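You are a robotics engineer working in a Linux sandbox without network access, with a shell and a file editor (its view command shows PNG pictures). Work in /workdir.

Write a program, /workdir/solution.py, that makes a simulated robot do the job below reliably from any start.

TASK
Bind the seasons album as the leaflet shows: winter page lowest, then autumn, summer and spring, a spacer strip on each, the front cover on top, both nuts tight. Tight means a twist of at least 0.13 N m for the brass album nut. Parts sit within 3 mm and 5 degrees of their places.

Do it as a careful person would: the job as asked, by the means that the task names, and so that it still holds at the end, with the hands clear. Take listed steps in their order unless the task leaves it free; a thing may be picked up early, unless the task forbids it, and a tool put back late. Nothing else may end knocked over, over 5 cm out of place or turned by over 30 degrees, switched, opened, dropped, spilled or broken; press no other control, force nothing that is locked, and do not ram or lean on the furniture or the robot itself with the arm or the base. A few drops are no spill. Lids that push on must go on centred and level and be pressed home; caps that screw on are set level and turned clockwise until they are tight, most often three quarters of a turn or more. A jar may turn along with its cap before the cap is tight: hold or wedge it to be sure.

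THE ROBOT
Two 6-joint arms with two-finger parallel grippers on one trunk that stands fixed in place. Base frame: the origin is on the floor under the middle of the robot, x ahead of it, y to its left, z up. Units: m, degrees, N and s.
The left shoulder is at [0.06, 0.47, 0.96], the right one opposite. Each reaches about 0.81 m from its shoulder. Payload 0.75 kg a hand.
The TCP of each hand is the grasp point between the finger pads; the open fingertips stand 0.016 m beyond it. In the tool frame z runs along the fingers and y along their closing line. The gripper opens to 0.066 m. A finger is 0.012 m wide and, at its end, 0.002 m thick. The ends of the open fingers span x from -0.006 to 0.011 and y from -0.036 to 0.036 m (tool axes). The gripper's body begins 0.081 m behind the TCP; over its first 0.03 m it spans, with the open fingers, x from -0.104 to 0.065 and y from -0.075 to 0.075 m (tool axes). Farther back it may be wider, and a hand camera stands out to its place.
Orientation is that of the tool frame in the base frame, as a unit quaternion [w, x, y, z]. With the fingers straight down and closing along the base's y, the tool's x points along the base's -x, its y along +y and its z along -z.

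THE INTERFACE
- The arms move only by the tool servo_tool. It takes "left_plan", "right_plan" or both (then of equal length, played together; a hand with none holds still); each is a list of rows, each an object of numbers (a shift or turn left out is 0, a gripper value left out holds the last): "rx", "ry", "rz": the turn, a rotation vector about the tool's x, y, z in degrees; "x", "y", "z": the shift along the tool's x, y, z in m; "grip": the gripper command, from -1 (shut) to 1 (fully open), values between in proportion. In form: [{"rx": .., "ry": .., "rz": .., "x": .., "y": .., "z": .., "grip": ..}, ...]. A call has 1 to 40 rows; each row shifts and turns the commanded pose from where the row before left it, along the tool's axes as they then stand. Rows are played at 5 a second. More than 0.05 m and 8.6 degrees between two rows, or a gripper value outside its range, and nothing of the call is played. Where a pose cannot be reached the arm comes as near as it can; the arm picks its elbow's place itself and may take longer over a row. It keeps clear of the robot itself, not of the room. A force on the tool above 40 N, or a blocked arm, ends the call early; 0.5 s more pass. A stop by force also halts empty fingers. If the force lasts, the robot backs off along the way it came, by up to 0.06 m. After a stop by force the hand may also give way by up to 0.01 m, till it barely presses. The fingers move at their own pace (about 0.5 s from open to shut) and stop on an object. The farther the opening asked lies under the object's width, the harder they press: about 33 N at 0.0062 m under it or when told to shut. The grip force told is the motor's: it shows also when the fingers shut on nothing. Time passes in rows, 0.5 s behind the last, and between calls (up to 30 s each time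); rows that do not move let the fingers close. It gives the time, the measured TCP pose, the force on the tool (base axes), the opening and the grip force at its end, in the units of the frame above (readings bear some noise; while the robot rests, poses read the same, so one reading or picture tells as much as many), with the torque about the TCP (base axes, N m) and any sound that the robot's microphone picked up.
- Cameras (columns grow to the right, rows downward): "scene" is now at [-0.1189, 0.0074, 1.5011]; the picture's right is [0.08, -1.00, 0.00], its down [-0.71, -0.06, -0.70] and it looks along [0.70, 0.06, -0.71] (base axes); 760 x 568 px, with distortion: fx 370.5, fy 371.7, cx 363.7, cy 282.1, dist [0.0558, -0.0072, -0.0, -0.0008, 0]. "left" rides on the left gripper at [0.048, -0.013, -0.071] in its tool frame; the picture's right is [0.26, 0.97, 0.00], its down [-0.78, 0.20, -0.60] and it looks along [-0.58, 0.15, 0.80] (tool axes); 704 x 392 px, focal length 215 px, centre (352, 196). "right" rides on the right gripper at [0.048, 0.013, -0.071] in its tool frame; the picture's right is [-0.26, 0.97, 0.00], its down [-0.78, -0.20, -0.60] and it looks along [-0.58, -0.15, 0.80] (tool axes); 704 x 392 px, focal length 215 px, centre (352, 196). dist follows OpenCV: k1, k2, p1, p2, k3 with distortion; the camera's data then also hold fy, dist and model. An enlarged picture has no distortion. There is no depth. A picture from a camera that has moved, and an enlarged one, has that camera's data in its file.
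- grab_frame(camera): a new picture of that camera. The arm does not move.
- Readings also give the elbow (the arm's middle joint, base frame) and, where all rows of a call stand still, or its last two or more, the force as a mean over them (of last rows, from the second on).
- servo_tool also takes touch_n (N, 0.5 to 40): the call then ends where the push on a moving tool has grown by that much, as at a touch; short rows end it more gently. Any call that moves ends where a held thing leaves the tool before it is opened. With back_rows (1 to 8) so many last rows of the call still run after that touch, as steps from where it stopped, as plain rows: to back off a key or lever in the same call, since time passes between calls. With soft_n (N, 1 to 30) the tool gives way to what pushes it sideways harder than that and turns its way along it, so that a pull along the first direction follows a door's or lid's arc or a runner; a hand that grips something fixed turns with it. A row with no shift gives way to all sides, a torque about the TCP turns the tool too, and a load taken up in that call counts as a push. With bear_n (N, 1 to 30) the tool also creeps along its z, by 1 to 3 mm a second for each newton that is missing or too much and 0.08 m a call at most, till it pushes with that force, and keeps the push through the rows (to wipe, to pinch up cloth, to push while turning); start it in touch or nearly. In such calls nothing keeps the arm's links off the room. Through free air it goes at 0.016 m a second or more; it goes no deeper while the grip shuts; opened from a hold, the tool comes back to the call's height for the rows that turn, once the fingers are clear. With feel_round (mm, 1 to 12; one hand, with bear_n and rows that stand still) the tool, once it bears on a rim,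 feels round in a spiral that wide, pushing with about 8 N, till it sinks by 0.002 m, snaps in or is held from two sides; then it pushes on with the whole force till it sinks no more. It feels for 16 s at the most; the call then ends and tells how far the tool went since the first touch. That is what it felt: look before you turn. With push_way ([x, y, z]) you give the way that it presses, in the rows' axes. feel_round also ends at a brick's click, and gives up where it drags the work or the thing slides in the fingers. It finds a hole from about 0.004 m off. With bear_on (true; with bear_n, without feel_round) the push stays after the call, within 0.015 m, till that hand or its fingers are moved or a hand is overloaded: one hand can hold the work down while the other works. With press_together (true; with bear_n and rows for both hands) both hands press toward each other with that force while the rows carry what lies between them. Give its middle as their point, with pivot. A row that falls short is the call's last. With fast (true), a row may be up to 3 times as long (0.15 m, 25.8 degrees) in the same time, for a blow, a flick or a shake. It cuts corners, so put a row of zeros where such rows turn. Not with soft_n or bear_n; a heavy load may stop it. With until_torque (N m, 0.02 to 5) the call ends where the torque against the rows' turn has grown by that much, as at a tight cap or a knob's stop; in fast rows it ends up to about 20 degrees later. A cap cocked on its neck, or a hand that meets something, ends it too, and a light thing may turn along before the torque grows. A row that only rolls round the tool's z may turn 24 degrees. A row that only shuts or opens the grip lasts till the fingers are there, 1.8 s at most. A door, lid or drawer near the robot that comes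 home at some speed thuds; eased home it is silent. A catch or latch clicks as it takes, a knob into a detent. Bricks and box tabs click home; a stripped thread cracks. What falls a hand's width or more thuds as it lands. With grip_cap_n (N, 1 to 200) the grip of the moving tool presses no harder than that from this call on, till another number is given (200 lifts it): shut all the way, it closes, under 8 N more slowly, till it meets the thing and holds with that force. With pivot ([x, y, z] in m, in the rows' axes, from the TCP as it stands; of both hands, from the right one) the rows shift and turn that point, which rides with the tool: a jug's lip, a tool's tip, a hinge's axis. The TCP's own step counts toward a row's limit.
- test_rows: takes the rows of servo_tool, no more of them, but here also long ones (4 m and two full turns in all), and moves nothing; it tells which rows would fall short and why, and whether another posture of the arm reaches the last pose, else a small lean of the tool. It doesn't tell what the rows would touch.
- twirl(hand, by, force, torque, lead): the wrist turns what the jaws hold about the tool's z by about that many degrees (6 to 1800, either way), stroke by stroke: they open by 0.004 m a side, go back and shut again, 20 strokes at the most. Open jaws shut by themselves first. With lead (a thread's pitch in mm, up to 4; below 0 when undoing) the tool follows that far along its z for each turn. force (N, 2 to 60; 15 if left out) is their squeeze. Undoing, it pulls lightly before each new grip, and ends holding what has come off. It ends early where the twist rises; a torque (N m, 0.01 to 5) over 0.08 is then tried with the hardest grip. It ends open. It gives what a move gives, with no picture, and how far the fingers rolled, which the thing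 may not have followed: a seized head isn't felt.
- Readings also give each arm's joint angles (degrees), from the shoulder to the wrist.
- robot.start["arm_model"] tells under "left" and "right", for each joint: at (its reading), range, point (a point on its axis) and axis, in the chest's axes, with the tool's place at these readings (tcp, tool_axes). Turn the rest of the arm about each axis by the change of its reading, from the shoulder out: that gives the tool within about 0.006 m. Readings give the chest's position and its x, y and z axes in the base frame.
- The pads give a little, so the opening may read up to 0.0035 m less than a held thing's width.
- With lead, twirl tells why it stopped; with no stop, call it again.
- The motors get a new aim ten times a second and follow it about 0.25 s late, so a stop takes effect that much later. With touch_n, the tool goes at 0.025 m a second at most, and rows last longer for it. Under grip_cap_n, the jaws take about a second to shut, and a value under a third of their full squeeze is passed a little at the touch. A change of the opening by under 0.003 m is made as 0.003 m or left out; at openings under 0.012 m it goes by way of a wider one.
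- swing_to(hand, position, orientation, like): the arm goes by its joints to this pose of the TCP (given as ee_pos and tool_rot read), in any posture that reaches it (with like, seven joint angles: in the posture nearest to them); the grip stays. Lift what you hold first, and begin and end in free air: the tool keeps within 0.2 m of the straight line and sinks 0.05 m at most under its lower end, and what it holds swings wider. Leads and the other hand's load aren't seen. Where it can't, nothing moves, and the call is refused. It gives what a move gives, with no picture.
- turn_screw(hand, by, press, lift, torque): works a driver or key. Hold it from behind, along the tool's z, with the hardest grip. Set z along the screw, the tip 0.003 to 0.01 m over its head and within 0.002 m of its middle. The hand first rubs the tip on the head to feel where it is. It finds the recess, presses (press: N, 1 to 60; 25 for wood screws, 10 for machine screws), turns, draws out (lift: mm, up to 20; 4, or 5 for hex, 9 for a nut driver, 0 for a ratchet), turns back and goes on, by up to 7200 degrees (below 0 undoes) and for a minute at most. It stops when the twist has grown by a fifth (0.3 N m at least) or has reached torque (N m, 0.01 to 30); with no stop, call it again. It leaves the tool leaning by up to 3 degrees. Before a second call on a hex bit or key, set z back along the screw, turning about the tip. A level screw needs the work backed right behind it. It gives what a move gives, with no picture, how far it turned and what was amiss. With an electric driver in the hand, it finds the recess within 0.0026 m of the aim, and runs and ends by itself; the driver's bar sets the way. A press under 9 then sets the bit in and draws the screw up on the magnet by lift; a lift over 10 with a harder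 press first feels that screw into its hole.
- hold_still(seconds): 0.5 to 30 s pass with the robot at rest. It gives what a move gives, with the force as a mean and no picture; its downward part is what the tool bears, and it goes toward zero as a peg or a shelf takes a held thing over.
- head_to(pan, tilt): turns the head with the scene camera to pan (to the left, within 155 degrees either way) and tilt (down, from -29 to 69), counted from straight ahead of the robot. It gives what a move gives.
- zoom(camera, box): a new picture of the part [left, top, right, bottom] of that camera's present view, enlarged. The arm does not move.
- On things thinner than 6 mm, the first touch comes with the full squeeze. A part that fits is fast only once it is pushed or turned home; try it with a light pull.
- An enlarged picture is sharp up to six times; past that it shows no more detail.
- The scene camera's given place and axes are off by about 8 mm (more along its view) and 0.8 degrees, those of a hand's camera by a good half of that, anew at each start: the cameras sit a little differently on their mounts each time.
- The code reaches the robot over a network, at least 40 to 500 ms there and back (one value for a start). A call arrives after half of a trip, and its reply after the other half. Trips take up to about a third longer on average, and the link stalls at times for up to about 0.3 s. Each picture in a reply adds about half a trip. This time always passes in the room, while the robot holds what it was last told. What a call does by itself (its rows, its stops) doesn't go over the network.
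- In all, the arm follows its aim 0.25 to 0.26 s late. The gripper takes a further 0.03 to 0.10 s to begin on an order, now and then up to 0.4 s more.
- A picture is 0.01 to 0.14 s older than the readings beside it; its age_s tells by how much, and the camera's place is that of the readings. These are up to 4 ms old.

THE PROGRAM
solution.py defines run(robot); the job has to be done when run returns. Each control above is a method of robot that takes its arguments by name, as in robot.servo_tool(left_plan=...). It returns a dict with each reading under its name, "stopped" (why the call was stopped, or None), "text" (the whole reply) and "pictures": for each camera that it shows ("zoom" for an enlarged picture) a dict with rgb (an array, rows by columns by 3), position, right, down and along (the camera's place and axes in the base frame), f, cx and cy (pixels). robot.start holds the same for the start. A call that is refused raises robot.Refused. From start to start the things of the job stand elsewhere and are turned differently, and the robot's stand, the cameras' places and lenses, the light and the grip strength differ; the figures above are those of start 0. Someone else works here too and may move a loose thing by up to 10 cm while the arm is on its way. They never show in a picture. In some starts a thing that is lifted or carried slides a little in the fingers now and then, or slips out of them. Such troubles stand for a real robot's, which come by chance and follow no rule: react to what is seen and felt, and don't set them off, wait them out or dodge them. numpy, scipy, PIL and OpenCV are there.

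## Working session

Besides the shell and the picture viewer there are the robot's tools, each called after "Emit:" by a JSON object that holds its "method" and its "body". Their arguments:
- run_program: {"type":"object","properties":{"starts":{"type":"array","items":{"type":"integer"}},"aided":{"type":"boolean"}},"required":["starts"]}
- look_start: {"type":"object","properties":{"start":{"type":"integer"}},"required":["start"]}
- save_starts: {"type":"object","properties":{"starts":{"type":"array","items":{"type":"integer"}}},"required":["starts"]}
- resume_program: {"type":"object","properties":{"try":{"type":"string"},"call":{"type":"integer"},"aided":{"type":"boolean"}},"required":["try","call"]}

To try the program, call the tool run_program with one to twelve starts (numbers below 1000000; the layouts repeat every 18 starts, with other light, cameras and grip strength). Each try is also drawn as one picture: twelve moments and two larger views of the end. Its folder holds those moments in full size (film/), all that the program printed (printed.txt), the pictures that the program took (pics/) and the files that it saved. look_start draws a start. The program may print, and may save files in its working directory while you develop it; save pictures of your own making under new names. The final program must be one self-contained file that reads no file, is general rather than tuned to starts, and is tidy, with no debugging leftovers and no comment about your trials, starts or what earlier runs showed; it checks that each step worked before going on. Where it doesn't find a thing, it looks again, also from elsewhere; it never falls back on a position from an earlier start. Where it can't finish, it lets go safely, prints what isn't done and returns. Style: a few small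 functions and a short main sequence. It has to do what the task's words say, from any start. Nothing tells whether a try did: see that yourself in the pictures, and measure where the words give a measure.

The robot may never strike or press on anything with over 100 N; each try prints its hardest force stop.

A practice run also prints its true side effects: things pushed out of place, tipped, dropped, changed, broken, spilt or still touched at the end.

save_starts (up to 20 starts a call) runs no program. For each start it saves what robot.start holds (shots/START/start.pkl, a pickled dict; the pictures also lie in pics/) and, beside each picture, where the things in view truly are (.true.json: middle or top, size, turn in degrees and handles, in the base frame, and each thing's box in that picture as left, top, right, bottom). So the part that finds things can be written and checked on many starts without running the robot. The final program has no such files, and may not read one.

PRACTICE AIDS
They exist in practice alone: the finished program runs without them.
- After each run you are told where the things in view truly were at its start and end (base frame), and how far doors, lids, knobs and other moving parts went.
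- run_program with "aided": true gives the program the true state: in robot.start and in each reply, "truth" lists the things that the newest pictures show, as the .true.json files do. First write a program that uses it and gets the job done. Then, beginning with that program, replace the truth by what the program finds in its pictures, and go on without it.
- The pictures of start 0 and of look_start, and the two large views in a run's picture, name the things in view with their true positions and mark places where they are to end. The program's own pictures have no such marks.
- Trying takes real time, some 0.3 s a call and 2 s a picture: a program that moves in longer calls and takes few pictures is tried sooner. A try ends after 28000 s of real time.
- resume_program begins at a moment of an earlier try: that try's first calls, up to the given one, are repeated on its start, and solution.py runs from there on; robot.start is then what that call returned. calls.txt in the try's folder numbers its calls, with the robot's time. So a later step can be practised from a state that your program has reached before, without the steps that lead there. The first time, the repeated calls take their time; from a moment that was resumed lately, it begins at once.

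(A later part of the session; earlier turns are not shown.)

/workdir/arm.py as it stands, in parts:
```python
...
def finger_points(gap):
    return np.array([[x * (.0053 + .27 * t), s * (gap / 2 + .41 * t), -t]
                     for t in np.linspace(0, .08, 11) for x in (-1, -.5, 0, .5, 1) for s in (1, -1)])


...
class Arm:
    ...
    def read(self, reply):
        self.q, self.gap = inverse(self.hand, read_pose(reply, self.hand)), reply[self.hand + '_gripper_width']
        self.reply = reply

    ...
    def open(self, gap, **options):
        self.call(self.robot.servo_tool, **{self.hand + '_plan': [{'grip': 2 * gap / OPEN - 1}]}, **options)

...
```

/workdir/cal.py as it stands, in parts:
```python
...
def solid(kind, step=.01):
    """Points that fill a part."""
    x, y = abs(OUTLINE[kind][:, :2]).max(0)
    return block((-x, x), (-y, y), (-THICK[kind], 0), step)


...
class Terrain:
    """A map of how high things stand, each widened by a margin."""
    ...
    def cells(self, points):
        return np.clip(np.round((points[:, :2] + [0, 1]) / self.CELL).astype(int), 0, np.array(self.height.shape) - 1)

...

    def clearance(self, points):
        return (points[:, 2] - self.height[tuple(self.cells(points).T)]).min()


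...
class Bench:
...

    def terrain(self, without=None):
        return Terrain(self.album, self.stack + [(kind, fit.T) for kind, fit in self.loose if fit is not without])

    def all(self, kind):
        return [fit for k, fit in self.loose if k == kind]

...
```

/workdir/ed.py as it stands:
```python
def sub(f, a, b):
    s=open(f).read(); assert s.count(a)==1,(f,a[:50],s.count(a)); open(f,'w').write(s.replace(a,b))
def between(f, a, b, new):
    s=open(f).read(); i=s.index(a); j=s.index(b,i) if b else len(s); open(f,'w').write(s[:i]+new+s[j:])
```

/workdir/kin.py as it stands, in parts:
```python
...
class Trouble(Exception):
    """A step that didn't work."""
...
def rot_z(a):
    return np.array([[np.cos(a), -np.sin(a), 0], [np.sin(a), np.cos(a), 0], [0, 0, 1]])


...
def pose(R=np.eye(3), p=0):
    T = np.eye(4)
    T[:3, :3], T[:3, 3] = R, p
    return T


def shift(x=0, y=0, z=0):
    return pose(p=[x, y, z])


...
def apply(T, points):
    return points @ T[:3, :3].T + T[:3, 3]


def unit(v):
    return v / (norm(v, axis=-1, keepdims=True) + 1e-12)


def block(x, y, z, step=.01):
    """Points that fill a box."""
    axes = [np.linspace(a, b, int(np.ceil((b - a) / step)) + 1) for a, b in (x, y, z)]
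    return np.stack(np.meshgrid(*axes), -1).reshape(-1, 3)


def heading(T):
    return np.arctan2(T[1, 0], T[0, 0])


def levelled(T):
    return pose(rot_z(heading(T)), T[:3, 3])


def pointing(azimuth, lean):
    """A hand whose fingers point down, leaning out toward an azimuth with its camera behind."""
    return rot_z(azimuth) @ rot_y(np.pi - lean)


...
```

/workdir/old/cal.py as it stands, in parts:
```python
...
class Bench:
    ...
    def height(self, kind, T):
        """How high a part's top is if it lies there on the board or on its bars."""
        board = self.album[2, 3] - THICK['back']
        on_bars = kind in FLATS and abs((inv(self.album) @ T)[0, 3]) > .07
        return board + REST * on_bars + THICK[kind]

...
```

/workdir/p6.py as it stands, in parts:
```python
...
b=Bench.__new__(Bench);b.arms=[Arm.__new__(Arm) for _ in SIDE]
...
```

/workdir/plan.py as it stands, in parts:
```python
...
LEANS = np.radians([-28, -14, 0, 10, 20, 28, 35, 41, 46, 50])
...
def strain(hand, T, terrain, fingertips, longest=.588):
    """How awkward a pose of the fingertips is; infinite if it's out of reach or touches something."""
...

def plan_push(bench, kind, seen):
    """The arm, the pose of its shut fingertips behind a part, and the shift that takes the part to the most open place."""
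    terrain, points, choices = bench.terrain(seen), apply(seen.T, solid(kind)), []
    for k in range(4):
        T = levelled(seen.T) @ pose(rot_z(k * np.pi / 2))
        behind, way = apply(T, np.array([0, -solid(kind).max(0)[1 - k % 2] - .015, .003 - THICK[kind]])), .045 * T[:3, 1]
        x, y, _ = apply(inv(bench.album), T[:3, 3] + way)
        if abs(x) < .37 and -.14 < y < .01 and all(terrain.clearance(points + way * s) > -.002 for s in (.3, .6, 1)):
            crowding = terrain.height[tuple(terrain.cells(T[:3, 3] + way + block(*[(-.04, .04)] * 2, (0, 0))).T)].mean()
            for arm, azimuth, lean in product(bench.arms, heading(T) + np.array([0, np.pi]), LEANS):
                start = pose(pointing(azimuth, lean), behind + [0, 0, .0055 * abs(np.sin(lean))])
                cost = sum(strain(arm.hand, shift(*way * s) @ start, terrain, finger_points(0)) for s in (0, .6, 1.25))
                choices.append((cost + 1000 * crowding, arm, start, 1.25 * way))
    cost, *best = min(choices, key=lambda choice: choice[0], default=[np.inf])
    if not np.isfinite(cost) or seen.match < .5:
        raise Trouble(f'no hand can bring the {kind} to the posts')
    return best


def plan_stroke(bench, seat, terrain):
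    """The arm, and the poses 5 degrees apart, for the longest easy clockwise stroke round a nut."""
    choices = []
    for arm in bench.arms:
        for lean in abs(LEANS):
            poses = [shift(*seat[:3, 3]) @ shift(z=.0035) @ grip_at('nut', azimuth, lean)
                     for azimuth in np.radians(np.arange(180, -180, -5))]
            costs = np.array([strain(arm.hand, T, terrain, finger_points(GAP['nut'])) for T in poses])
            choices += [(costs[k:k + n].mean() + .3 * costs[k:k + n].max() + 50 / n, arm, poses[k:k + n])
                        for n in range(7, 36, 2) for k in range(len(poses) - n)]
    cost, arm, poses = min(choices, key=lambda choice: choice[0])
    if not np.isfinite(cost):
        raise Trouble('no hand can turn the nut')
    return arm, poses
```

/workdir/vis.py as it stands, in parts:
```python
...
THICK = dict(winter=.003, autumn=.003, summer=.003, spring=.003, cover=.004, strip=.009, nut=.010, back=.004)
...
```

```bash
cd /workdir && cat kin.py dev.py dev0.py arm.py
```

```text
"""Binds the seasons album with two soft, loosely calibrated arms.

The scene camera maps the parts, and each arm is calibrated against that map through its own camera.
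Every part is then picked, measured in the fingers, lined up over the posts and lowered.
Lengths are in metres and angles in radians, unless a name or comment says otherwise.
"""
from contextlib import suppress
from functools import cached_property
from itertools import product

import cv2
import numpy as np
from numpy.linalg import inv, norm
from scipy.optimize import least_squares
from scipy.spatial.transform import Rotation


class Trouble(Exception):
    """A step that didn't work."""


# ---------------------------------------------------------------- poses

def rot_z(a):
    return np.array([[np.cos(a), -np.sin(a), 0], [np.sin(a), np.cos(a), 0], [0, 0, 1]])


def rot_y(a):
    return np.array([[np.cos(a), 0, np.sin(a)], [0, 1, 0], [-np.sin(a), 0, np.cos(a)]])


def pose(R=np.eye(3), p=0):
    T = np.eye(4)
    T[:3, :3], T[:3, 3] = R, p
    return T


def shift(x=0, y=0, z=0):
    return pose(p=[x, y, z])


def twist(d):
    return pose(cv2.Rodrigues(np.array(d[3:], float))[0], d[:3])


def untwist(T):
    return np.r_[T[:3, 3], Rotation.from_matrix(T[:3, :3]).as_rotvec()]


def apply(T, points):
    return points @ T[:3, :3].T + T[:3, 3]


def unit(v):
    return v / (norm(v, axis=-1, keepdims=True) + 1e-12)


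def block(x, y, z, step=.01):
    """Points that fill a box."""
    axes = [np.linspace(a, b, int(np.ceil((b - a) / step)) + 1) for a, b in (x, y, z)]
    return np.stack(np.meshgrid(*axes), -1).reshape(-1, 3)


def heading(T):
    return np.arctan2(T[1, 0], T[0, 0])


def levelled(T):
    return pose(rot_z(heading(T)), T[:3, 3])


def pointing(azimuth, lean):
    """A hand whose fingers point down, leaning out toward an azimuth with its camera behind."""
    return rot_z(azimuth) @ rot_y(np.pi - lean)


# ---------------------------------------------------------------- the arms' geometry

SIDE = {'left': 1, 'right': -1}
LINKS = np.array([[0, 0, 0], [.05955, 0, .3], [0, 0, 0], [0, 0, .3], [0, 0, 0], [0, 0, .2]])
TIP = shift(.0025, 0, .016)     # the point between the fingers' ends, from the TCP
OPEN = .066


def shoulder(hand):
    return np.array([.06, .47 * SIDE[hand], .96])


def chain(hand, q):
    """The TCP's pose, and each joint's place and axis."""
    R, p, places, axes = np.eye(3), shoulder(hand), [], []
    for k, (angle, link) in enumerate(zip(q, LINKS)):
        bends = k in (1, 2, 4)
        places.append(p)
        axes.append(R[:, 1 if bends else 2])
        R = R @ (rot_y(angle) if bends else rot_z(angle))
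        p = p + R @ link
    return pose(R, p), np.array(places), np.array(axes)


def forward(hand, q):
    return chain(hand, q)[0]


def inverse(hand, T):
    """Joint angles for a TCP pose; beyond its reach the arm is stretched out."""
    wrist = T[:3, 3] - LINKS[5, 2] * T[:3, 2] - shoulder(hand)
    upper, fore, crank = norm(LINKS[1]), LINKS[3, 2], np.arctan2(LINKS[1, 0], LINKS[1, 2])
    yaw = np.arctan2(wrist[1], wrist[0])
    bend = np.arccos(np.clip((wrist @ wrist - upper ** 2 - fore ** 2) / (2 * upper * fore), -1, 1))
    lift = np.arctan2(norm(wrist[:2]), wrist[2]) - np.arctan2(fore * np.sin(bend), upper + fore * np.cos(bend))
    M = (rot_z(yaw) @ rot_y(lift + bend)).T @ T[:3, :3]
    return np.array([yaw, lift - crank, bend + crank, np.arctan2(M[1, 2], M[0, 2]),
                     np.arccos(np.clip(M[2, 2], -1, 1)), np.arctan2(M[2, 1], -M[2, 0])])


def weight_torque(hand, q):
    """What the arm's own weight asks of each joint, roughly (N m)."""
    T, places, axes = chain(hand, q)
    masses = np.array([.8, .7, .7]) * (np.array([1, 2, 5]) >= np.arange(6)[:, None])
    centres = np.array([places[1:3].mean(0), places[3:5].mean(0), apply(T, np.array([-.01, 0, -.12]))])
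    moment = masses @ centres - masses.sum(1)[:, None] * places
    return 9.8 * (moment[:, 0] * axes[:, 1] - moment[:, 1] * axes[:, 0])


def true_tip(hand, q, errors):
    """Where the fingertips truly are, given the joints' offsets and sag and the shoulder's shift."""
    q = q + errors[:6] + errors[6:12] * weight_torque(hand, q)
    return shift(*errors[12:15]) @ forward(hand, q) @ TIP


def read_pose(reply, hand):
    return pose(Rotation.from_quat(np.roll(reply[hand + '_tool_rot'], -1)).as_matrix(), reply[hand + '_ee_pos'])


from cal import *
import pickle, time
LOG = []; OUT = open('say.txt', 'w')
np.set_printoptions(precision=2, suppress=True, linewidth=200)
MD = np.array([1e3, 1e3, 1e3, 57.3, 57.3, 57.3])
def log(*a):
    LOG.append(pickle.dumps(a))
def say(arm, *a):
    print(f'{arm.robot.t:4.0f}s #{arm.robot.n}', arm.hand[0], *a, file=OUT, flush=True)
def dump():
    pickle.dump(LOG, open('log.pkl', 'wb'))
def state(bench):
    return dict(album=bench.album, head=bench.head.errors, bound=bench.bound, arms=[(a.errors, a.mount, a.extra, a.aim, a.way) for a in bench.arms])
class Counted:
    def __init__(self, robot): self.__dict__.update(robot=robot, n=0, t=0)
    def __getattr__(self, name):
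        a = getattr(self.robot, name)
        if name in ('start', 'Refused'): return a
        def call(**kw):
            self.n += 1
            r = a(**kw); self.t = r.get('t', self.t)
            return r
        return call
def save(bench, k):
    R = bench.head.robot
    d = dict(k=k, album=bench.album, bound=bench.bound, before=(bench.before.picture, bench.before.T), head={a: b for a, b in vars(bench.head).items() if a != 'robot'},
             arms=[{a: b for a, b in vars(arm).items() if a != 'robot'} for arm in bench.arms])
    pickle.dump(d, open(f'state{k}_{R.n}.pkl', 'wb'))
def restore(robot, path):
    d = pickle.load(open(path, 'rb'))
    bench = Bench.__new__(Bench); bench.head = Head.__new__(Head); bench.arms = [Arm.__new__(Arm) for _ in SIDE]
    for o, v in zip([bench.head] + bench.arms, [d['head']] + d['arms']): vars(o).update(v, robot=robot)
    bench.album, bench.bound, bench.loose, bench.missed = d['album'], d['bound'], [], []
    if 'before' in d: bench.now = bench.before = View(*d['before'])
    return bench, d['k']
def truth(arm):
    if not arm.robot.start.get('truth') and not globals().get('AIDED'): return ''
    t = arm.robot.grab_frame(camera=arm.hand).get('truth')
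    t = t['things'] if isinstance(t, dict) else t
    return [(x['centre'], x.get('yaw'), x.get('tilt')) for x in (t or []) if 'nut' in x['name'] and x['centre'][2] > .79]
def say(*a): pass
def log(*a): pass
from vis import *
# ---------------------------------------------------------------- the robot

BODY = apply(inv(TIP), np.vstack([block((-.025, .025), (-.075, .075), (-.108, -.081)),
                                  block((.04, .068), (-.027, .027), (-.095, -.068)),
                                  block((-.104, -.025), (-.03, .03), (-.135, -.08), .014),
                                  block((-.045, .045), (-.045, .045), (-.24, -.11), .03)]))
SHAKEN = [0, 2, 3, 4, 5]    # the shoulder's friction is too great to be shaken free


def finger_points(gap):
    return np.array([[x * (.0053 + .27 * t), s * (gap / 2 + .41 * t), -t]
                     for t in np.linspace(0, .08, 11) for x in (-1, -.5, 0, .5, 1) for s in (1, -1)])


def lag(hand, q, way):
    """How far each joint's command has to lie beyond its goal, for weight and for friction the way it goes."""
    load = weight_torque(hand, q)
    sag = np.array([0, -.07, -.55, 0, .07, 0]) - np.array([0, .171, 0, .6, 1.05, 0]) * load
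    return np.radians(sag + way * np.array([.22, .28 + .064 * load[1], .28, .12, .17, .17]))


def tremor(q, row, size):
    """Quick swings that free the SHAKEN joints; those of the base and the elbow go with `size`."""
    c, s = np.cos(1.3 * row), np.sin(1.3 * row)
    return np.array([.009 * size * np.sin(1.7 * row), 0, -.008 * size * s,
                     .01 * c / np.sin(q[4]), .01 * s, -.01 * c / np.tan(q[4])])


class Head:
    """The scene camera."""
    SPREAD = np.array([.008, .008, .012, .012, .012, .012])

    def __init__(self, robot):
        self.robot, self.errors, self.whole = robot, np.zeros(6), robot.start['pictures']['scene']

    def camera(self, reading, errors):
        return reading @ twist(errors)

    def turn(self, pan, tilt):
        self.robot.head_to(pan=pan, tilt=tilt)
        self.whole = self.robot.grab_frame(camera='scene')['pictures']['scene']

    def look(self, point, radius):
        """An enlarged view of the table round a point."""
        size = np.array(self.whole['rgb'].shape[1::-1])
        corners = View(self.whole, camera_pose(self.whole)).project(point + block((-.6, .6), (-1, 1), (0, 0), 2) * radius)
        half = size * np.clip((np.ptp(corners, axis=0) / size).max(), 1 / 7, 1) / 2
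        middle = np.clip((corners.min(0) + corners.max(0)) / 2, half, size - half)
        picture = self.robot.zoom(camera='scene', box=[*map(float, np.r_[middle - half, middle + half])])['pictures']['zoom']
        return View(picture, self.camera(camera_pose(picture), self.errors), camera_pose(picture))


class Arm:
    """An arm with its hand and camera. Poses given to it and told by it are true poses of the fingertips."""
    SPREAD = np.repeat([.03, .06, .003, .02, .002, .0005, .008], 3)

    def __init__(self, robot, hand):
        self.robot, self.hand, self.errors = robot, hand, np.zeros(21)
        self.mount = inv(read_pose(robot.start, hand) @ TIP) @ camera_pose(robot.start['pictures'][hand])
        self.way, self.extra = np.zeros(6), np.zeros(6)
        self.read(robot.start)
        self.aim = self.q

    def read(self, reply):
        self.q, self.gap = inverse(self.hand, read_pose(reply, self.hand)), reply[self.hand + '_gripper_width']
        self.reply = reply

    @property
    def tip(self):
        return true_tip(self.hand, self.q, self.errors)

    def solve(self, T):
        """The joint readings at which the fingertips have this pose."""
        true = inverse(self.hand, shift(*-self.errors[12:15]) @ T @ inv(TIP))
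        q = true - self.errors[:6]
        for _ in range(2):
            q = true - self.errors[:6] - self.errors[6:12] * weight_torque(self.hand, q)
        return q

    def camera(self, reading, errors):
        return true_tip(self.hand, reading, errors) @ twist(errors[15:]) @ self.mount

    def look(self):
        picture = self.robot.grab_frame(camera=self.hand)['pictures'][self.hand]
        view = View(picture, self.camera(self.q, self.errors), self.q)
        view.hide_fingers(self.tip, self.gap)
        return view

    def call(self, control, **arguments):
        """Uses one of the robot's controls, and keeps track of the arm."""
        try:
            self.read(control(**arguments))
            fault = self.reply['stopped']
        except self.robot.Refused as refusal:
            fault = refusal
        if fault:
            self.aim, self.way = self.q + lag(self.hand, self.q, 0) + self.extra, np.zeros(6)
            raise Trouble(f'the {self.hand} arm was stopped ({fault})')

    def open(self, gap, **options):
        self.call(self.robot.servo_tool, **{self.hand + '_plan': [{'grip': 2 * gap / OPEN - 1}]}, **options)

    def rows_to(self, aim):
        """The rows that take the command to these joint angles."""
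        def step(a, b):
            d = untwist(inv(forward(self.hand, a)) @ forward(self.hand, b))
            return np.r_[d[:3], np.degrees(d[3:])]
        whole = step(self.aim, aim)
        aims = np.linspace(self.aim, aim, 2 + int(max(norm(whole[:3]) / .045, norm(whole[3:]) / 8.3)))
        self.aim = aim
        return [dict(zip(('x', 'y', 'z', 'rx', 'ry', 'rz'), step(a, b).tolist())) for a, b in zip(aims, aims[1:])]

    def play(self, path, shake=0, learn=.3, **options):
        """Runs through joint angles, a row each, making up for sag and friction, and learns from what it misses by."""
        rows, peak = [], self.q
        for k, q in enumerate(path):
            gone = q - peak
            moves = (gone * self.way > 0) | (abs(gone) > np.radians(.12))
            self.way, peak = np.where(moves, np.sign(gone), self.way), np.where(moves, q, peak)
            if shake:
                self.way[SHAKEN], peak[SHAKEN] = 0, q[SHAKEN]
            fade = min(1, (len(path) - 1 - k) / 4) * (shake > 0)
            rows += self.rows_to(peak + lag(self.hand, q, self.way) + self.extra + fade * tremor(q, k, shake))
        for k in range(0, len(rows), 40):
            self.call(self.robot.servo_tool, **{self.hand + '_plan': rows[k:k + 40]}, **options)
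        log('play', self.hand, np.array(path), self.aim, self.q, self.way, shake, self.extra)
        self.extra = np.clip(self.extra + learn * (peak - self.q), -.01, .01)

    def leg(self, poses, speed=.15):
        """Joint angles for each row of a move through these poses that starts and ends gently."""
        steps = np.array([untwist(inv(a) @ b) for a, b in zip(poses, poses[1:])])
        time = np.r_[0, np.cumsum(np.maximum(norm(steps[:, :3], axis=1) / speed, norm(steps[:, 3:], axis=1) / .65) + 1e-9)]
        count = int(np.ceil(5 * time[-1])) + 3
        pace = np.minimum(np.minimum(np.arange(count) + 1, (count - np.arange(count)) ** 2 / 3), 3)
        angles = np.array([self.solve(T) for T in poses])
        return list(np.array([np.interp(np.cumsum(pace) / pace.sum() * time[-1], time, a) for a in angles.T]).T)

    def line(self, start, goal, speed=.15):
        step = untwist(inv(start) @ goal)
        return self.leg([start @ twist(step * s) for s in np.linspace(0, 1, 12)], speed)

    def slide(self, goal, speed=.08):
        self.play(self.line(self.tip, goal, speed))

    def travel(self, goal, terrain, load=np.zeros((0, 3)), margin=.015):
        """Goes to a pose, lifting the hand and its load just clear of what stands on the way."""
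        points = np.vstack([BODY, finger_points(self.gap), load])
        poses = [true_tip(self.hand, q, self.errors) for q in np.linspace(self.q, self.solve(goal), 60)]
        lift = np.array([max(0, margin - terrain.clearance(apply(T, points))) for T in poses])
        along = np.r_[0, np.cumsum([norm(untwist(inv(a) @ b) * [1, 1, 1, .1, .1, .1]) for a, b in zip(poses, poses[1:])])]
        lift = (lift - np.maximum(abs(along - along[:, None]) - .025, 0)).max(1)
        poses = [shift(z=z) @ T for z, T in zip(lift, poses)]
        self.play((self.line(self.tip, poses[0]) if lift[0] > .001 else []) + self.leg(poses)
                  + (self.line(poses[-1], goal, .08) if lift[-1] > .001 else []))

    def wiggle(self, goal, shake, rows=13, learn=0):
        """Makes a short move while shaking, so that neither the joints nor a held part stick."""
        pace = np.minimum(np.arange(1, rows + 1) / max(rows - 4, 1), 1)
        self.play(self.q + np.outer(pace, self.solve(goal) - self.q), shake, learn)

    def settle(self, goal, tolerance, shake=1, tries=4):
        """Moves till the fingertips are at a pose, as well as sticking joints allow."""
        for _ in range(tries):
            self.wiggle(goal, shake, 8, .4)
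            say(self, 'settle', (self.tip - goal)[:3, 3] * 1e3)
            if norm((self.tip - goal)[:3, 3] * [1, 1, .6]) < tolerance:
                return

    def swing(self, T):
        """Goes to a pose in free air by the robot's own way, which also fixes where the command stands."""
        before, self.aim = self.q, self.solve(T)
        T = forward(self.hand, self.aim)
        self.call(self.robot.swing_to, hand=self.hand, position=T[:3, 3].tolist(),
                  orientation=np.roll(Rotation.from_matrix(T[:3, :3]).as_quat(), 1).tolist())
        self.way, self.extra = np.sign(self.q - before), np.zeros(6)

    @property
    def rest(self):
        return pose(pointing(0, 0), [.3, .5 * SIDE[self.hand], 1.03])
```

```bash
cd /workdir && cat vis.py && cat p7.py p6.py pr.sh l1.py && nproc
```

```text
from kin import *
# ---------------------------------------------------------------- the parts' outlines
# An outline has a row for each bit of edge, in the part's frame (origin: the middle of its top face):
# place (0:3), tangent (3:6), the way to its paint (6:9), which paint (9), the depth of the side wall
# that shows below it (10) and, for the flanks of a round rod, the signed radius (11).

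def rectangle(x, y, width, height, degrees=0):
    corners = np.array([[-1, -1], [1, -1], [1, 1], [-1, 1]]) * [width / 2, height / 2]
    return corners @ rot_z(np.radians(degrees))[:2, :2].T + [x, y]


def circle(x, y, radius, sides=14):
    a = np.arange(sides) * 2 * np.pi / sides
    return np.c_[np.cos(a), np.sin(a)] * radius / np.cos(np.pi / sides) + [x, y]


def edges(corners, z=0, paint=0, inside=1, wall=0, step=4):
    """The edge round an anticlockwise polygon, in mm."""
    rows = []
    for a, b in zip(np.array(corners), np.roll(corners, -1, 0)):
        count, (tx, ty) = max(1, round(norm(b - a) / step)), unit(b - a)
        rows += [[*(a + (b - a) * (k + .5) / count), z, tx, ty, 0, -ty * inside, tx * inside, 0, paint, wall, 0]
                 for k in range(count)]
    return rows


def holes(x):
    return edges(circle(x, 30, 3.3), inside=-1) + edges(circle(x, -30, 3.3), inside=-1)


def posts(lowest):
    return [[-56, y, z, 0, 0, 1, 0, 0, 0, 1, 0, r] for y in (-30, 30) for z in range(lowest, 59, 2) for r in (-2.9, 2.9)]


def metres(rows):
    return np.array(rows, float) / [1000, 1000, 1000, 1, 1, 1, 1, 1, 1, 1, 1000, 1000]


def page(photo_turn):
    return metres(edges(rectangle(0, 0, 129.6, 89.8), wall=3) + holes(-56)
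                  + [[-44.3, y, 0, 0, 1, 0, -1, 0, 0, 0, 0, 0] for y in range(-40, 41, 5)]
                  + edges(rectangle(35.8, -32, 47, 14.7), paint=1)
                  + edges(rectangle(-16.3, 8.35, 47.9, 56.8, photo_turn), paint=1)
                  + edges(circle(31, 2, 5, 10), z=9, paint=1))


def fingers(gap):
    """The fingers' silhouettes as the hand's camera sees them, from the point between their ends."""
    rows = []
    for s in (1, -1):
        for x, way, inward in ((.0053, [.21, s * .41, -1], [-1, 0, 0]), (-.0053, [-.29, s * .07, -1], [0, s, 0])):
            rows += [[*(t * np.array(way) + [x, s * gap / 2, 0]), *unit(np.array(way)), *inward, s + 1, 0, 0]
                     for t in np.linspace(.002, .024, 12)]
        rows += [[x, s * gap / 2, 0, 1, 0, 0, 0, s, 0, s + 1, 0, 0] for x in np.linspace(-.004, .004, 8)]
    return np.array(rows)


HEART = [(10, -25.6), (14, -18.5), (26.5, -7.5), (29.2, -1), (26.5, 6), (19.5, 8.4), (12.5, 5.5), (10, 1),
         (7.5, 5.5), (.5, 8.4), (-6.5, 6), (-9.2, -1), (-6.5, -7.5), (6, -18.5)]
OUTLINE = dict(
    winter=page(5), autumn=page(2), summer=page(-1), spring=page(-4),
    cover=metres(edges(rectangle(0, 0, 136, 96), wall=4) + holes(-56) + edges(HEART, z=10, paint=1, wall=10)),
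    strip=metres(edges(rectangle(0, 0, 17.8, 89.8), wall=9, step=3) + holes(0)),
    nut=metres(edges(circle(0, 0, 10.1, 24), z=-.5, wall=9) + edges(circle(0, 0, 3, 12), paint=1)),
    back=metres(edges(rectangle(1.8, 0, 122.1, 82.3), inside=-1) + edges(rectangle(0, -.2, 135.4, 94.8), wall=4, step=6) + posts(4)))
COLOUR = dict(winter=(66, 1, -31), autumn=(67, 14, 42), summer=(85, -9, 42), spring=(65, -35, 27),    # Lab
              cover=(29, 30, 10), strip=(54, 8, 29), nut=(24, 8, 28), back=(25, 25, 9))
THICK = dict(winter=.003, autumn=.003, summer=.003, spring=.003, cover=.004, strip=.009, nut=.010, back=.004)
PAGES = ('winter', 'autumn', 'summer', 'spring')
FLATS = PAGES + ('cover',)
REST = .008     # the bars that pages and cover are laid out on


# ---------------------------------------------------------------- seeing

def camera_pose(picture):
    u, _, v = np.linalg.svd(np.c_[picture['right'], picture['down'], picture['along']])
    return pose(u @ v, picture['position'])


class View:
    """A picture, the pose of the camera that took it, and the reading which that pose comes from."""

    def __init__(self, picture, T, reading=None):
        self.picture, self.T, self.reading = picture, T, reading
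        self.rgb = picture['rgb'].astype('f4') / 255
        self.lab = cv2.cvtColor(cv2.GaussianBlur(self.rgb, (0, 0), .8), cv2.COLOR_RGB2Lab)

    def balanced(self, points, gamma):
        """The colours at these points without the picture's cast, with its middle tones shifted by a gamma."""
        rgb = cv2.remap(self.rgb, self.project(points).astype('f4'), None, cv2.INTER_LINEAR)
        return cv2.cvtColor(np.clip((rgb / self.white) ** gamma * .86, 0, 1), cv2.COLOR_RGB2Lab)

    @cached_property
    def white(self):
        return np.percentile(self.rgb.reshape(-1, 3), 95, 0).astype('f4')

    def project(self, points):
        p, local = self.picture, apply(inv(self.T), points)
        x = local[..., :2] / np.maximum(local[..., 2:], 1e-3)
        if 'dist' in p:
            k1, k2, p1, p2, k3 = p['dist']
            r = (x * x).sum(-1, keepdims=True)
            x = x * (1 + k1 * r + k2 * r ** 2 + k3 * r ** 3) + 2 * x * (x @ [p2, p1])[..., None] + r * [p2, p1]
        return x * [p['f'], p.get('fy', p['f'])] + [p['cx'] - .5, p['cy'] - .5]

    def at(self, pixels):
        return cv2.remap(self.lab, pixels.astype('f4'), None, cv2.INTER_LINEAR, borderValue=(np.nan,) * 3)

    def hide(self, points):
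        """Blanks what lies behind these points' hull."""
        hull = cv2.convexHull(np.clip(self.project(points), -9000, 9000).astype('i4'))
        self.lab[cv2.fillConvexPoly(np.zeros(self.lab.shape[:2], 'u1'), hull, 1) > 0] = np.nan

    def hide_fingers(self, tip, gap):
        for s in (1, -1):
            self.hide(apply(tip, np.array([[x * (.0065 + .3 * t), s * (gap / 2 - .001 + y * (.002 + .5 * t)), .001 - t]
                                           for t in (0, .055) for x in (-1, 1) for y in (0, 1)])))


def silhouette(view, outline, T):
    """An outline's points as seen from the camera, their pixels, and the picture's way to their paint."""
    points, tangent, inward = outline[:, :3].copy(), outline[:, 3:6], outline[:, 6:9]
    to_eye = apply(inv(T), view.T[:3, 3]) - points
    points[:, 2] -= outline[:, 10] * ((to_eye * inward).sum(1) < 0)
    flank = np.cross(tangent, to_eye)
    flank = unit(flank) * outline[:, 11:]
    points += flank
    pixels, ahead, within = (view.project(apply(T, points + 1e-4 * d)) for d in (0, tangent, inward - unit(flank)))
    normals = unit(ahead - pixels)[:, ::-1] * [1, -1]
    return points, pixels, normals * np.sign(((within - pixels) * normals).sum(1))[:, None]


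def edge_candidates(view, paints, pixels, normals, reach):
    """Offsets along each normal at which an edge lies, weighed by its strength and the paint beside it."""
    s = np.arange(-reach - 4, reach + 5)
    profile = view.at(pixels[:, None] + s[:, None] * normals[:, None]) * [.7, 1, 1]
    slope = norm(profile[:, 2:] - profile[:, :-2], axis=2)
    a, b, c = slope[:, 2:-4], slope[:, 3:-3], slope[:, 4:-2]
    offsets = s[4:-4] + .5 * (a - c) / np.minimum(a - 2 * b + c, -1e-6)
    weights = ((b > a) & (b >= c)) * b * b / (b * b + 16)
    beside = profile[:, 7:-1] * [.6, 1, 1]
    seen = np.isfinite(beside[:, reach, 0] + b[:, reach])
    for paint in np.unique(paints[seen]):
        mine = paints == paint
        weights[mine] /= 1 + ((beside[mine] - np.median(beside[mine & seen, reach], 0)) ** 2).sum(2) / 200
    return np.nan_to_num(offsets), np.nan_to_num(weights), seen


def lenient(misses):
    """Misses in standard deviations, shrunk so that a wild one doesn't rule a fit."""
    return misses / (1 + misses @ misses / 9) ** .35


class Fit:
    """An outline matched to a picture's edges, starting from a pose that is off by about `spread`."""

    def __init__(self, view, outline, start, reach=8, spread=(.01, .01, .01, .1, .1, .1)):
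        T, prior = start, np.diag(1 / np.square(spread))
        for reach in (reach, max(4, reach // 2), 3):
            points, pixels, normals = silhouette(view, outline, T)
            offsets, weights, seen = edge_candidates(view, outline[:, 9], pixels, normals, reach)
            J = np.stack([((view.project(apply(T @ twist(1e-5 * e), points)) - pixels) * normals).sum(1) / 1e-5
                          for e in np.eye(6)], 1)
            step, gone = np.zeros(6), untwist(inv(start) @ T)
            for blur in np.geomspace(reach * .6, max(.7, reach * .2), 8):
                pull = weights * np.exp(-.5 * ((offsets - (J @ step)[:, None]) / blur) ** 2)
                JW = J.T / (pull.sum(1) + .15) / max(blur, 1) ** 2
                info = JW * pull.sum(1) @ J
                step = np.linalg.solve(info + prior, JW @ (pull * offsets).sum(1) - prior @ gone)
            T = T @ twist(step)
        self.view, self.T, self.hits, self.seen = view, T, pull.max(1), seen.mean()
        self.match = self.hits.sum() / max(seen.sum(), .25 * len(seen))
        self.camera = inv(T) @ view.T
        ray = np.r_[self.camera[:3, 3], 0, 0, 0] * .003
        floor = np.diag(np.square([.00015, .00015, .00015, .003, .003, .002])) + np.outer(ray, ray)
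        self.root = np.linalg.cholesky(inv(inv(info + np.eye(6)) + floor)).T

    def covers(self, point):
        """Whether the part's middle is in line with a point, as the camera sees it."""
        eye = self.view.T[:3, 3]
        return norm(np.cross(point - eye, unit(self.T[:3, 3] - eye))) < .015

    def miss(self, camera, T):
        """How badly these poses of the camera and the part agree with the picture."""
        D = self.camera @ inv(camera) @ T
        return lenient(self.root @ np.r_[D[:3, 3], D[2, 1], D[0, 2], D[1, 0]])


def find_fingers(view):
    """The open fingers in a hand camera's view whose pose is given from their ends."""
    outline = fingers(OPEN)
    _, pixels, normals = silhouette(view, outline, pose())
    starts = [pose(p=view.T[:3, :3] @ d * .001) for d in np.mgrid[-16:17, -16:17, -15:16:5].reshape(3, -1).T]
    pixels = np.array([view.project(apply(T, outline[:, :3])) for T in starts])
    darker = np.nan_to_num(view.at(pixels - 2 * normals) - view.at(pixels + 2 * normals))[..., 0]
    start = starts[np.clip(darker, -20, 20).sum(1).argmax()]
    return Fit(view, outline, start, 4, (.004, .004, .004, .01, .01, .01))


def likeness(lab, kind):
    """How much these colours look like a part's, from 0 to 1."""
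    hue, chroma = unit(np.array(COLOUR[kind][1:])), norm(COLOUR[kind][1:])
    off = (lab - COLOUR[kind]) @ np.array([[1 / 14, 0, 0], [0, *hue / (.3 * chroma)], [0, -hue[1] / 8, hue[0] / 8]]).T
    return cv2.blur(np.exp(-.5 * (off ** 2).sum(2)).astype('f4'), (2, 2))


def colour_guesses(view, kind, plane, reach, count, gammas=(.7, 1, 1.4)):
    """The likeliest poses of a part within a reach (x, y) of a plane's origin, by its colour, with their scores."""
    cell = .002
    x, y = np.meshgrid(*[np.arange(-r - .08, r + .08, cell) for r in reach], indexing='ij')
    grid = np.dstack([x, y, 0 * x])
    maps = np.dstack([likeness(view.balanced(apply(plane, grid), gamma), kind) for gamma in gammas])
    rim = OUTLINE[kind]
    rim = rim[(rim[:, 9] == 0) & ((rim[:, 10] > 0) | (kind in ('back', 'strip')))]
    turns, scores = np.radians(np.arange(0, 1 if kind == 'nut' else 180, 5)), []
    for turn in turns:
        kernel = np.zeros((101, 101), 'f4')
        for depth in (.0035, -.005):
            i = np.round((rim[:, :3] + depth * rim[:, 6:9]) @ rot_z(turn).T / cell).astype(int) + 50
            np.add.at(kernel, (i[:, 0], i[:, 1]), np.sign(depth) / len(rim))
        scores.append(np.atleast_3d(cv2.filter2D(maps, -1, kernel, borderType=cv2.BORDER_CONSTANT)).max(2))
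    best, turn = np.max(scores, 0) * (abs(grid[..., :2]) < reach).all(2), turns[np.argmax(scores, 0)]
    for _ in range(count):
        i = np.unravel_index(best.argmax(), best.shape)
        yield best[i], plane @ pose(rot_z(turn[i]), grid[i])
        best[norm(grid - grid[i], axis=2) < .02] = 0


def either_way(view, kind, T):
    """The fit of a part that lies at about this pose, or turned end for end."""
    return max((Fit(view, OUTLINE[kind], T @ pose(rot_z(a)), 8, (.01, .01, .01, .08, .08, .1)) for a in (0, np.pi)),
               key=lambda fit: fit.match)


def detect(view, kind, plane, reach, count=1):
    """Fits of the parts of a kind that lie level within a reach of a plane's origin, the best first."""
    found = []
    for score, T in colour_guesses(view, kind, plane, reach, count + 3):
        if score > .15 and all(norm((T - f.T)[:2, 3]) > .02 for _, f in found):
            fit = either_way(view, kind, T)
            if score * fit.match ** 2 > .1:
                found.append((score * fit.match ** 2, fit))
    return [fit for _, fit in sorted(found, key=lambda f: -f[0])[:count]]


def detect_askew(view, kind, near):
    """The best fit of a part that lies at any slope close to a point."""
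    slopes = [rot_z(2.4 * k) @ rot_y(.125 * np.sqrt(k)) for k in range(60)]
    planes = [pose(R, near) for R in slopes if R[:, 2] @ unit(view.T[:3, 3] - near) > .25]
    guesses = [guess for plane in planes for guess in colour_guesses(view, kind, plane, (.03, .03), 1, [1])]
    fit = max((either_way(view, kind, T) for _, T in sorted(guesses, key=lambda g: -g[0])[:20]), key=lambda fit: fit.match)
    return Fit(view, OUTLINE[kind], fit.T, 5)


exec(open('p6.py').read().split('for e in [S[4]')[0])
e=S[-1];b.bound=d['bound'][:7];rng=np.random.default_rng(1)
others=[(k,F(T,m)) for k,T,m in e[5] if k!='strip']
for x,y,a in [(0,-.068,90),(0,-.06,90),(.03,-.07,95),(-.03,-.07,85),(.09,0,0),(.088,-.03,0),(-.09,0,0),(0,-.096,0),(.1,-.075,45),(.1,-.07,135)]:
    f=F(b.album@pose(rot_z(np.radians(a)),[x,y,.005]),.75);b.loose=others+[('strip',f)];out=[];t=time.time()
    for _ in range(4):
        leg=easiest(b,'strip',b.album@SEATS[7])
        if leg: out.append(f'grip {leg[1].hand} {leg[3]:.3f}');break
        try: arm,start,way=plan_push(b,'strip',f)
        except Trouble: out.append('NONE');break
        f.T=shift(*way*.8)@f.T;out.append(f'push {arm.hand} {(way*1e3).round()[:2]}')
    print(x,y,a,out,round(time.time()-t))
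import os;os.environ['OMP_NUM_THREADS']='1'
from l1 import *
import time,types
d=pickle.load(open('runs/032_start115/state7_394.pkl','rb'))
b=Bench.__new__(Bench);b.arms=[Arm.__new__(Arm) for _ in SIDE]
for o,v in zip(b.arms,d['arms']): vars(o).update(v)
b.album,b.bound,b.missed=d['album'],d['bound'],[]
S=[e for e in load('032_start115') if e[0]=='survey'];print([len(e[1]) for e in S])
class F:
    def __init__(s,T,m): s.T,s.match=T,m
    def covers(s,p): return False
for e in [S[4],S[-1]]:
    b.loose=[(k,F(T,m)) for k,T,m in e[5]];b.bound=d['bound'][:11-len(e[1])]
    print([(k,(inv(b.album)@f.T)[:3,3].round(3),round(f.match,2)) for k,f in b.loose if k=='strip'])
    t=time.time();leg=easiest(b,'strip',b.album@SEATS[len(b.bound)]);print(leg and (leg[0].T[:3,3],leg[1].hand,leg[3],leg[5]),time.time()-t)
    if not leg:
        f=b.all('strip')[0];arm,start,way=plan_push(b,'strip',f);print(arm.hand,start,way*1e3,time.time()-t)
        f.T=shift(*way*.8)@f.T;leg=easiest(b,'strip',b.album@SEATS[7]);print(leg and (leg[0].T[:3,3],leg[1].hand,leg[3],leg[5]))
        for _ in range(2):
            if leg: break
            arm,start,way=plan_push(b,'strip',f);print(arm.hand,way*1e3);f.T=shift(*way*.8)@f.T;leg=easiest(b,'strip',b.album@SEATS[7]);print(leg and (leg[0].T[:3,3],leg[1].hand,leg[3],leg[5]))
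#!/bin/bash
# print the filtered output of the last run
n=$(ls runs | tail -1 | cut -c1-3); for d in runs/${n}_*; do echo "== $d"; grep -E "$1" $d/say.txt | cut -c1-${2:-170}; done
import pickle,sys
from job import *
np.set_printoptions(precision=2,suppress=True,linewidth=200)
def load(d): return [pickle.loads(x) for x in pickle.load(open(f'runs/{d}/log.pkl','rb'))]
def draw(pic,C,kind,Ts,half=60,k=4):
    v=View(pic,C);im=np.ascontiguousarray(pic['rgb'][...,::-1]);c=v.project(Ts[-1][:3,3]).astype(int)
    im=np.pad(im,((half,half),(half,half),(0,0)));c=np.clip(c,0,[pic['rgb'].shape[1]-1,pic['rgb'].shape[0]-1])
    im=cv2.resize(im[c[1]:c[1]+2*half,c[0]:c[0]+2*half],None,fx=k,fy=k,interpolation=cv2.INTER_CUBIC)
    for T,col in zip(Ts,[(0,0,255),(0,255,0)]):
        for p in silhouette(v,OUTLINE[kind],T)[1]: cv2.circle(im,tuple(((p-c+half+.5)*k).astype(int).tolist()),1,col,-1)
    return im
if __name__=='__main__':
    L=load(sys.argv[1]);kind=sys.argv[2];S=[e for e in L if e[0]=='sight' and e[1]==kind]
    sel=eval('S['+sys.argv[3]+']');half=int(sys.argv[4]);k=int(sys.argv[5])
    ims=[draw(e[2],e[3],kind,[e[6],e[7]],half,k) for e in sel]
    for e in sel: print(e[8], e[7][:3,3]*1e3, untwist(inv(e[4])@e[7])*[1e3,1e3,1e3,57.3,57.3,57.3])
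    cv2.imwrite('v/a.png',np.hstack(ims))
2
```

```bash
cd /workdir && cat ed.py && cat > /tmp/e.py <<'EOF'
from ed import *
sub('cal.py', '''    def terrain(self, without=None):
        return Terrain(self.album, self.stack + [(kind, fit.T) for kind, fit in self.loose if fit is not without])''',
'''    def terrain(self, without=None, margin=.004):
        return Terrain(self.album, self.stack + [(kind, fit.T) for kind, fit in self.loose if fit is not without], margin)''')
s=open('plan.py').read()
a=s.index('def plan_push');b=s.index('def plan_stroke')
s=s[:a]+'''def plan_push(bench, kind, seen):
    """The arm, the pose of its shut fingertips behind a part, and the shift that takes the part to the most open place."""
    terrain, solids, choices = bench.terrain(seen, .001), bench.terrain(seen, -.005), []
    for k in range(4):
        T = levelled(seen.T) @ pose(rot_z(k * np.pi / 2))
        behind, way = apply(T, np.array([0, -solid(kind).max(0)[1 - k % 2] - .012, .004 - THICK[kind]])), .045 * T[:3, 1]
        x, y, _ = apply(inv(bench.album), T[:3, 3] + way)
        if abs(x) < .37 and -.15 < y < .02 and all(solids.clearance(apply(seen.T, solid(kind)) + way * s) > -.002 for s in (.3, .6, 1)):
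            crowding = terrain.height[tuple(terrain.cells(T[:3, 3] + way + block(*[(-.04, .04)] * 2, (0, 0))).T)].mean()
            for arm, turn, lean in product(bench.arms, np.radians(np.arange(0, 360, 30)), LEANS):
                start = pose(pointing(heading(T) + turn, lean), behind + [0, 0, .0055 * abs(np.sin(lean))])
                cost = sum(strain(arm.hand, shift(*way * s) @ start, terrain, finger_points(0)) for s in (0, .6, 1.2))
                choices.append((cost + 1000 * crowding + 3 * np.sin(turn) ** 2, arm, start, 1.2 * way))
    cost, *best = min(choices, key=lambda choice: choice[0], default=[np.inf])
    if not np.isfinite(cost) or seen.match < .5:
        raise Trouble(f'no hand can bring the {kind} to the posts')
    return best


'''+s[b:]
open('plan.py','w').write(s)
EOF
python3 /tmp/e.py 2>&1 || (cp /tmp/e.py ./_e.py && python3 _e.py; rm _e.py); time python3 p7.py
```

```text
def sub(f, a, b):
    s=open(f).read(); assert s.count(a)==1,(f,a[:50],s.count(a)); open(f,'w').write(s.replace(a,b))
def between(f, a, b, new):
    s=open(f).read(); i=s.index(a); j=s.index(b,i) if b else len(s); open(f,'w').write(s[:i]+new+s[j:])
[11, 11, 10, 10, 10, 10, 10, 9, 8, 7, 6, 6, 5, 4, 4, 4, 4, 4, 4, 4, 4, 4, 4, 4, 4]
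0 -0.068 90 ['push left [ -0. -54.]', 'push right [ 0. 54.]', 'push left [ -0. -54.]', 'push right [ 0. 54.]'] 14
0 -0.06 90 ['NONE'] 4
0.03 -0.07 95 ['push left [  5. -54.]', 'grip right 0.027'] 7
-0.03 -0.07 85 ['push left [ -5. -54.]', 'push left [ -5. -54.]', 'grip left 0.027'] 7
0.09 0 0 ['push right [-54.   0.]', 'grip right 0.027'] 7
0.088 -0.03 0 ['grip right 0.027'] 3
-0.09 0 0 ['push left [-54.   0.]', 'push left [-54.   0.]', 'push left [-54.   0.]', 'push left [54. -0.]'] 14
0 -0.096 0 ['grip left 0.042'] 0
0.1 -0.075 45 ['grip right 0.027'] 4
0.1 -0.07 135 ['grip left 0.027'] 0
real	1m0.919s
user	0m59.942s
sys	0m0.513s
```

```bash
cd /workdir && cat > _e.py <<'EOF'
from ed import *
between('plan.py','def plan_push','def plan_stroke','''def plan_push(bench, kind, seen):
    """The arm, the pose of its shut fingertips behind a part, and their shift that takes it to the most open place."""
    terrain, solids, choices = bench.terrain(seen, .001), bench.terrain(seen, -.005), []
    for side, length in product(range(4), (.03, .045, .06)):
        T = levelled(seen.T) @ pose(rot_z(side * np.pi / 2))
        behind = apply(T, np.array([0, -solid(kind).max(0)[1 - side % 2] - .012, .004 - THICK[kind]]))
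        ahead, end = T[:3, 1], apply(T, np.array([0, length, 0]))
        x, y, _ = apply(inv(bench.album), end)
        swept = np.vstack([apply(seen.T, solid(kind)) + ahead * length * s for s in (.3, .6, 1)])
        if abs(x) < .37 and -.15 < y < .02 and solids.clearance(swept) > -.002:
            crowding = 1000 * terrain.under(end + block((-.04, .04), (-.04, .04), (0, 0))).mean()
            crowding += 5 * sum(norm(end - point) < .02 for point in bench.missed)
            for arm, turn, lean in product(bench.arms, np.radians(np.arange(0, 360, 30)), LEANS):
                start = pose(pointing(heading(T) + turn, lean), behind + [0, 0, .0055 * abs(np.sin(lean))])
                way = ahead * (length + .012)
                cost = sum(strain(arm.hand, shift(*way * s) @ start, terrain, finger_points(0)) for s in (0, .5, 1))
                choices.append((cost + crowding + 3 * np.sin(turn) ** 2, arm, start, way))
    cost, *best = min(choices, key=lambda choice: choice[0], default=[np.inf])
    if not np.isfinite(cost) or seen.match < .5:
        raise Trouble(f'no hand can bring the {kind} to the posts')
    return best


''')
sub('cal.py','''    def clearance(self, points):
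        return (points[:, 2] - self.height[tuple(self.cells(points).T)]).min()''','''    def under(self, points):
        return self.height[tuple(self.cells(points).T)]

    def clearance(self, points):
        return (points[:, 2] - self.under(points)).min()''')
sub('p7.py',"f.T=shift(*way*.8)@f.T;out","b.missed.append(f.T[:3,3]);f.T=shift(*way-.012*unit(way))@f.T;out")
sub('p7.py',"out=[];","out=[];b.missed=[];")
EOF
python3 _e.py; time python3 p7.py
```

```text
[11, 11, 10, 10, 10, 10, 10, 9, 8, 7, 6, 6, 5, 4, 4, 4, 4, 4, 4, 4, 4, 4, 4, 4, 4]
0 -0.068 90 ['push left [ -0. -72.]', 'grip right 0.027'] 7
0 -0.06 90 ['NONE'] 4
0.03 -0.07 95 ['push left [  6. -72.]', 'grip right 0.042'] 4
-0.03 -0.07 85 ['push left [ -6. -72.]', 'push left [-42.   4.]', 'grip left 0.042'] 8
0.09 0 0 ['push right [-72.   0.]', 'grip left 0.027'] 4
0.088 -0.03 0 ['grip right 0.027'] 3
-0.09 0 0 ['push left [-72.   0.]', 'push left [-42.   0.]', 'push left [-42.   0.]', 'push left [42. -0.]'] 16
0 -0.096 0 ['grip left 0.042'] 0
0.1 -0.075 45 ['grip right 0.027'] 4
0.1 -0.07 135 ['grip left 0.027'] 0
real	0m50.560s
user	0m49.881s
sys	0m0.390s
```

```bash
cd /workdir && ./mk.sh kin.py dev.py vis.py arm.py cal.py plan.py job.py
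```

```text
1337 solution.py
```

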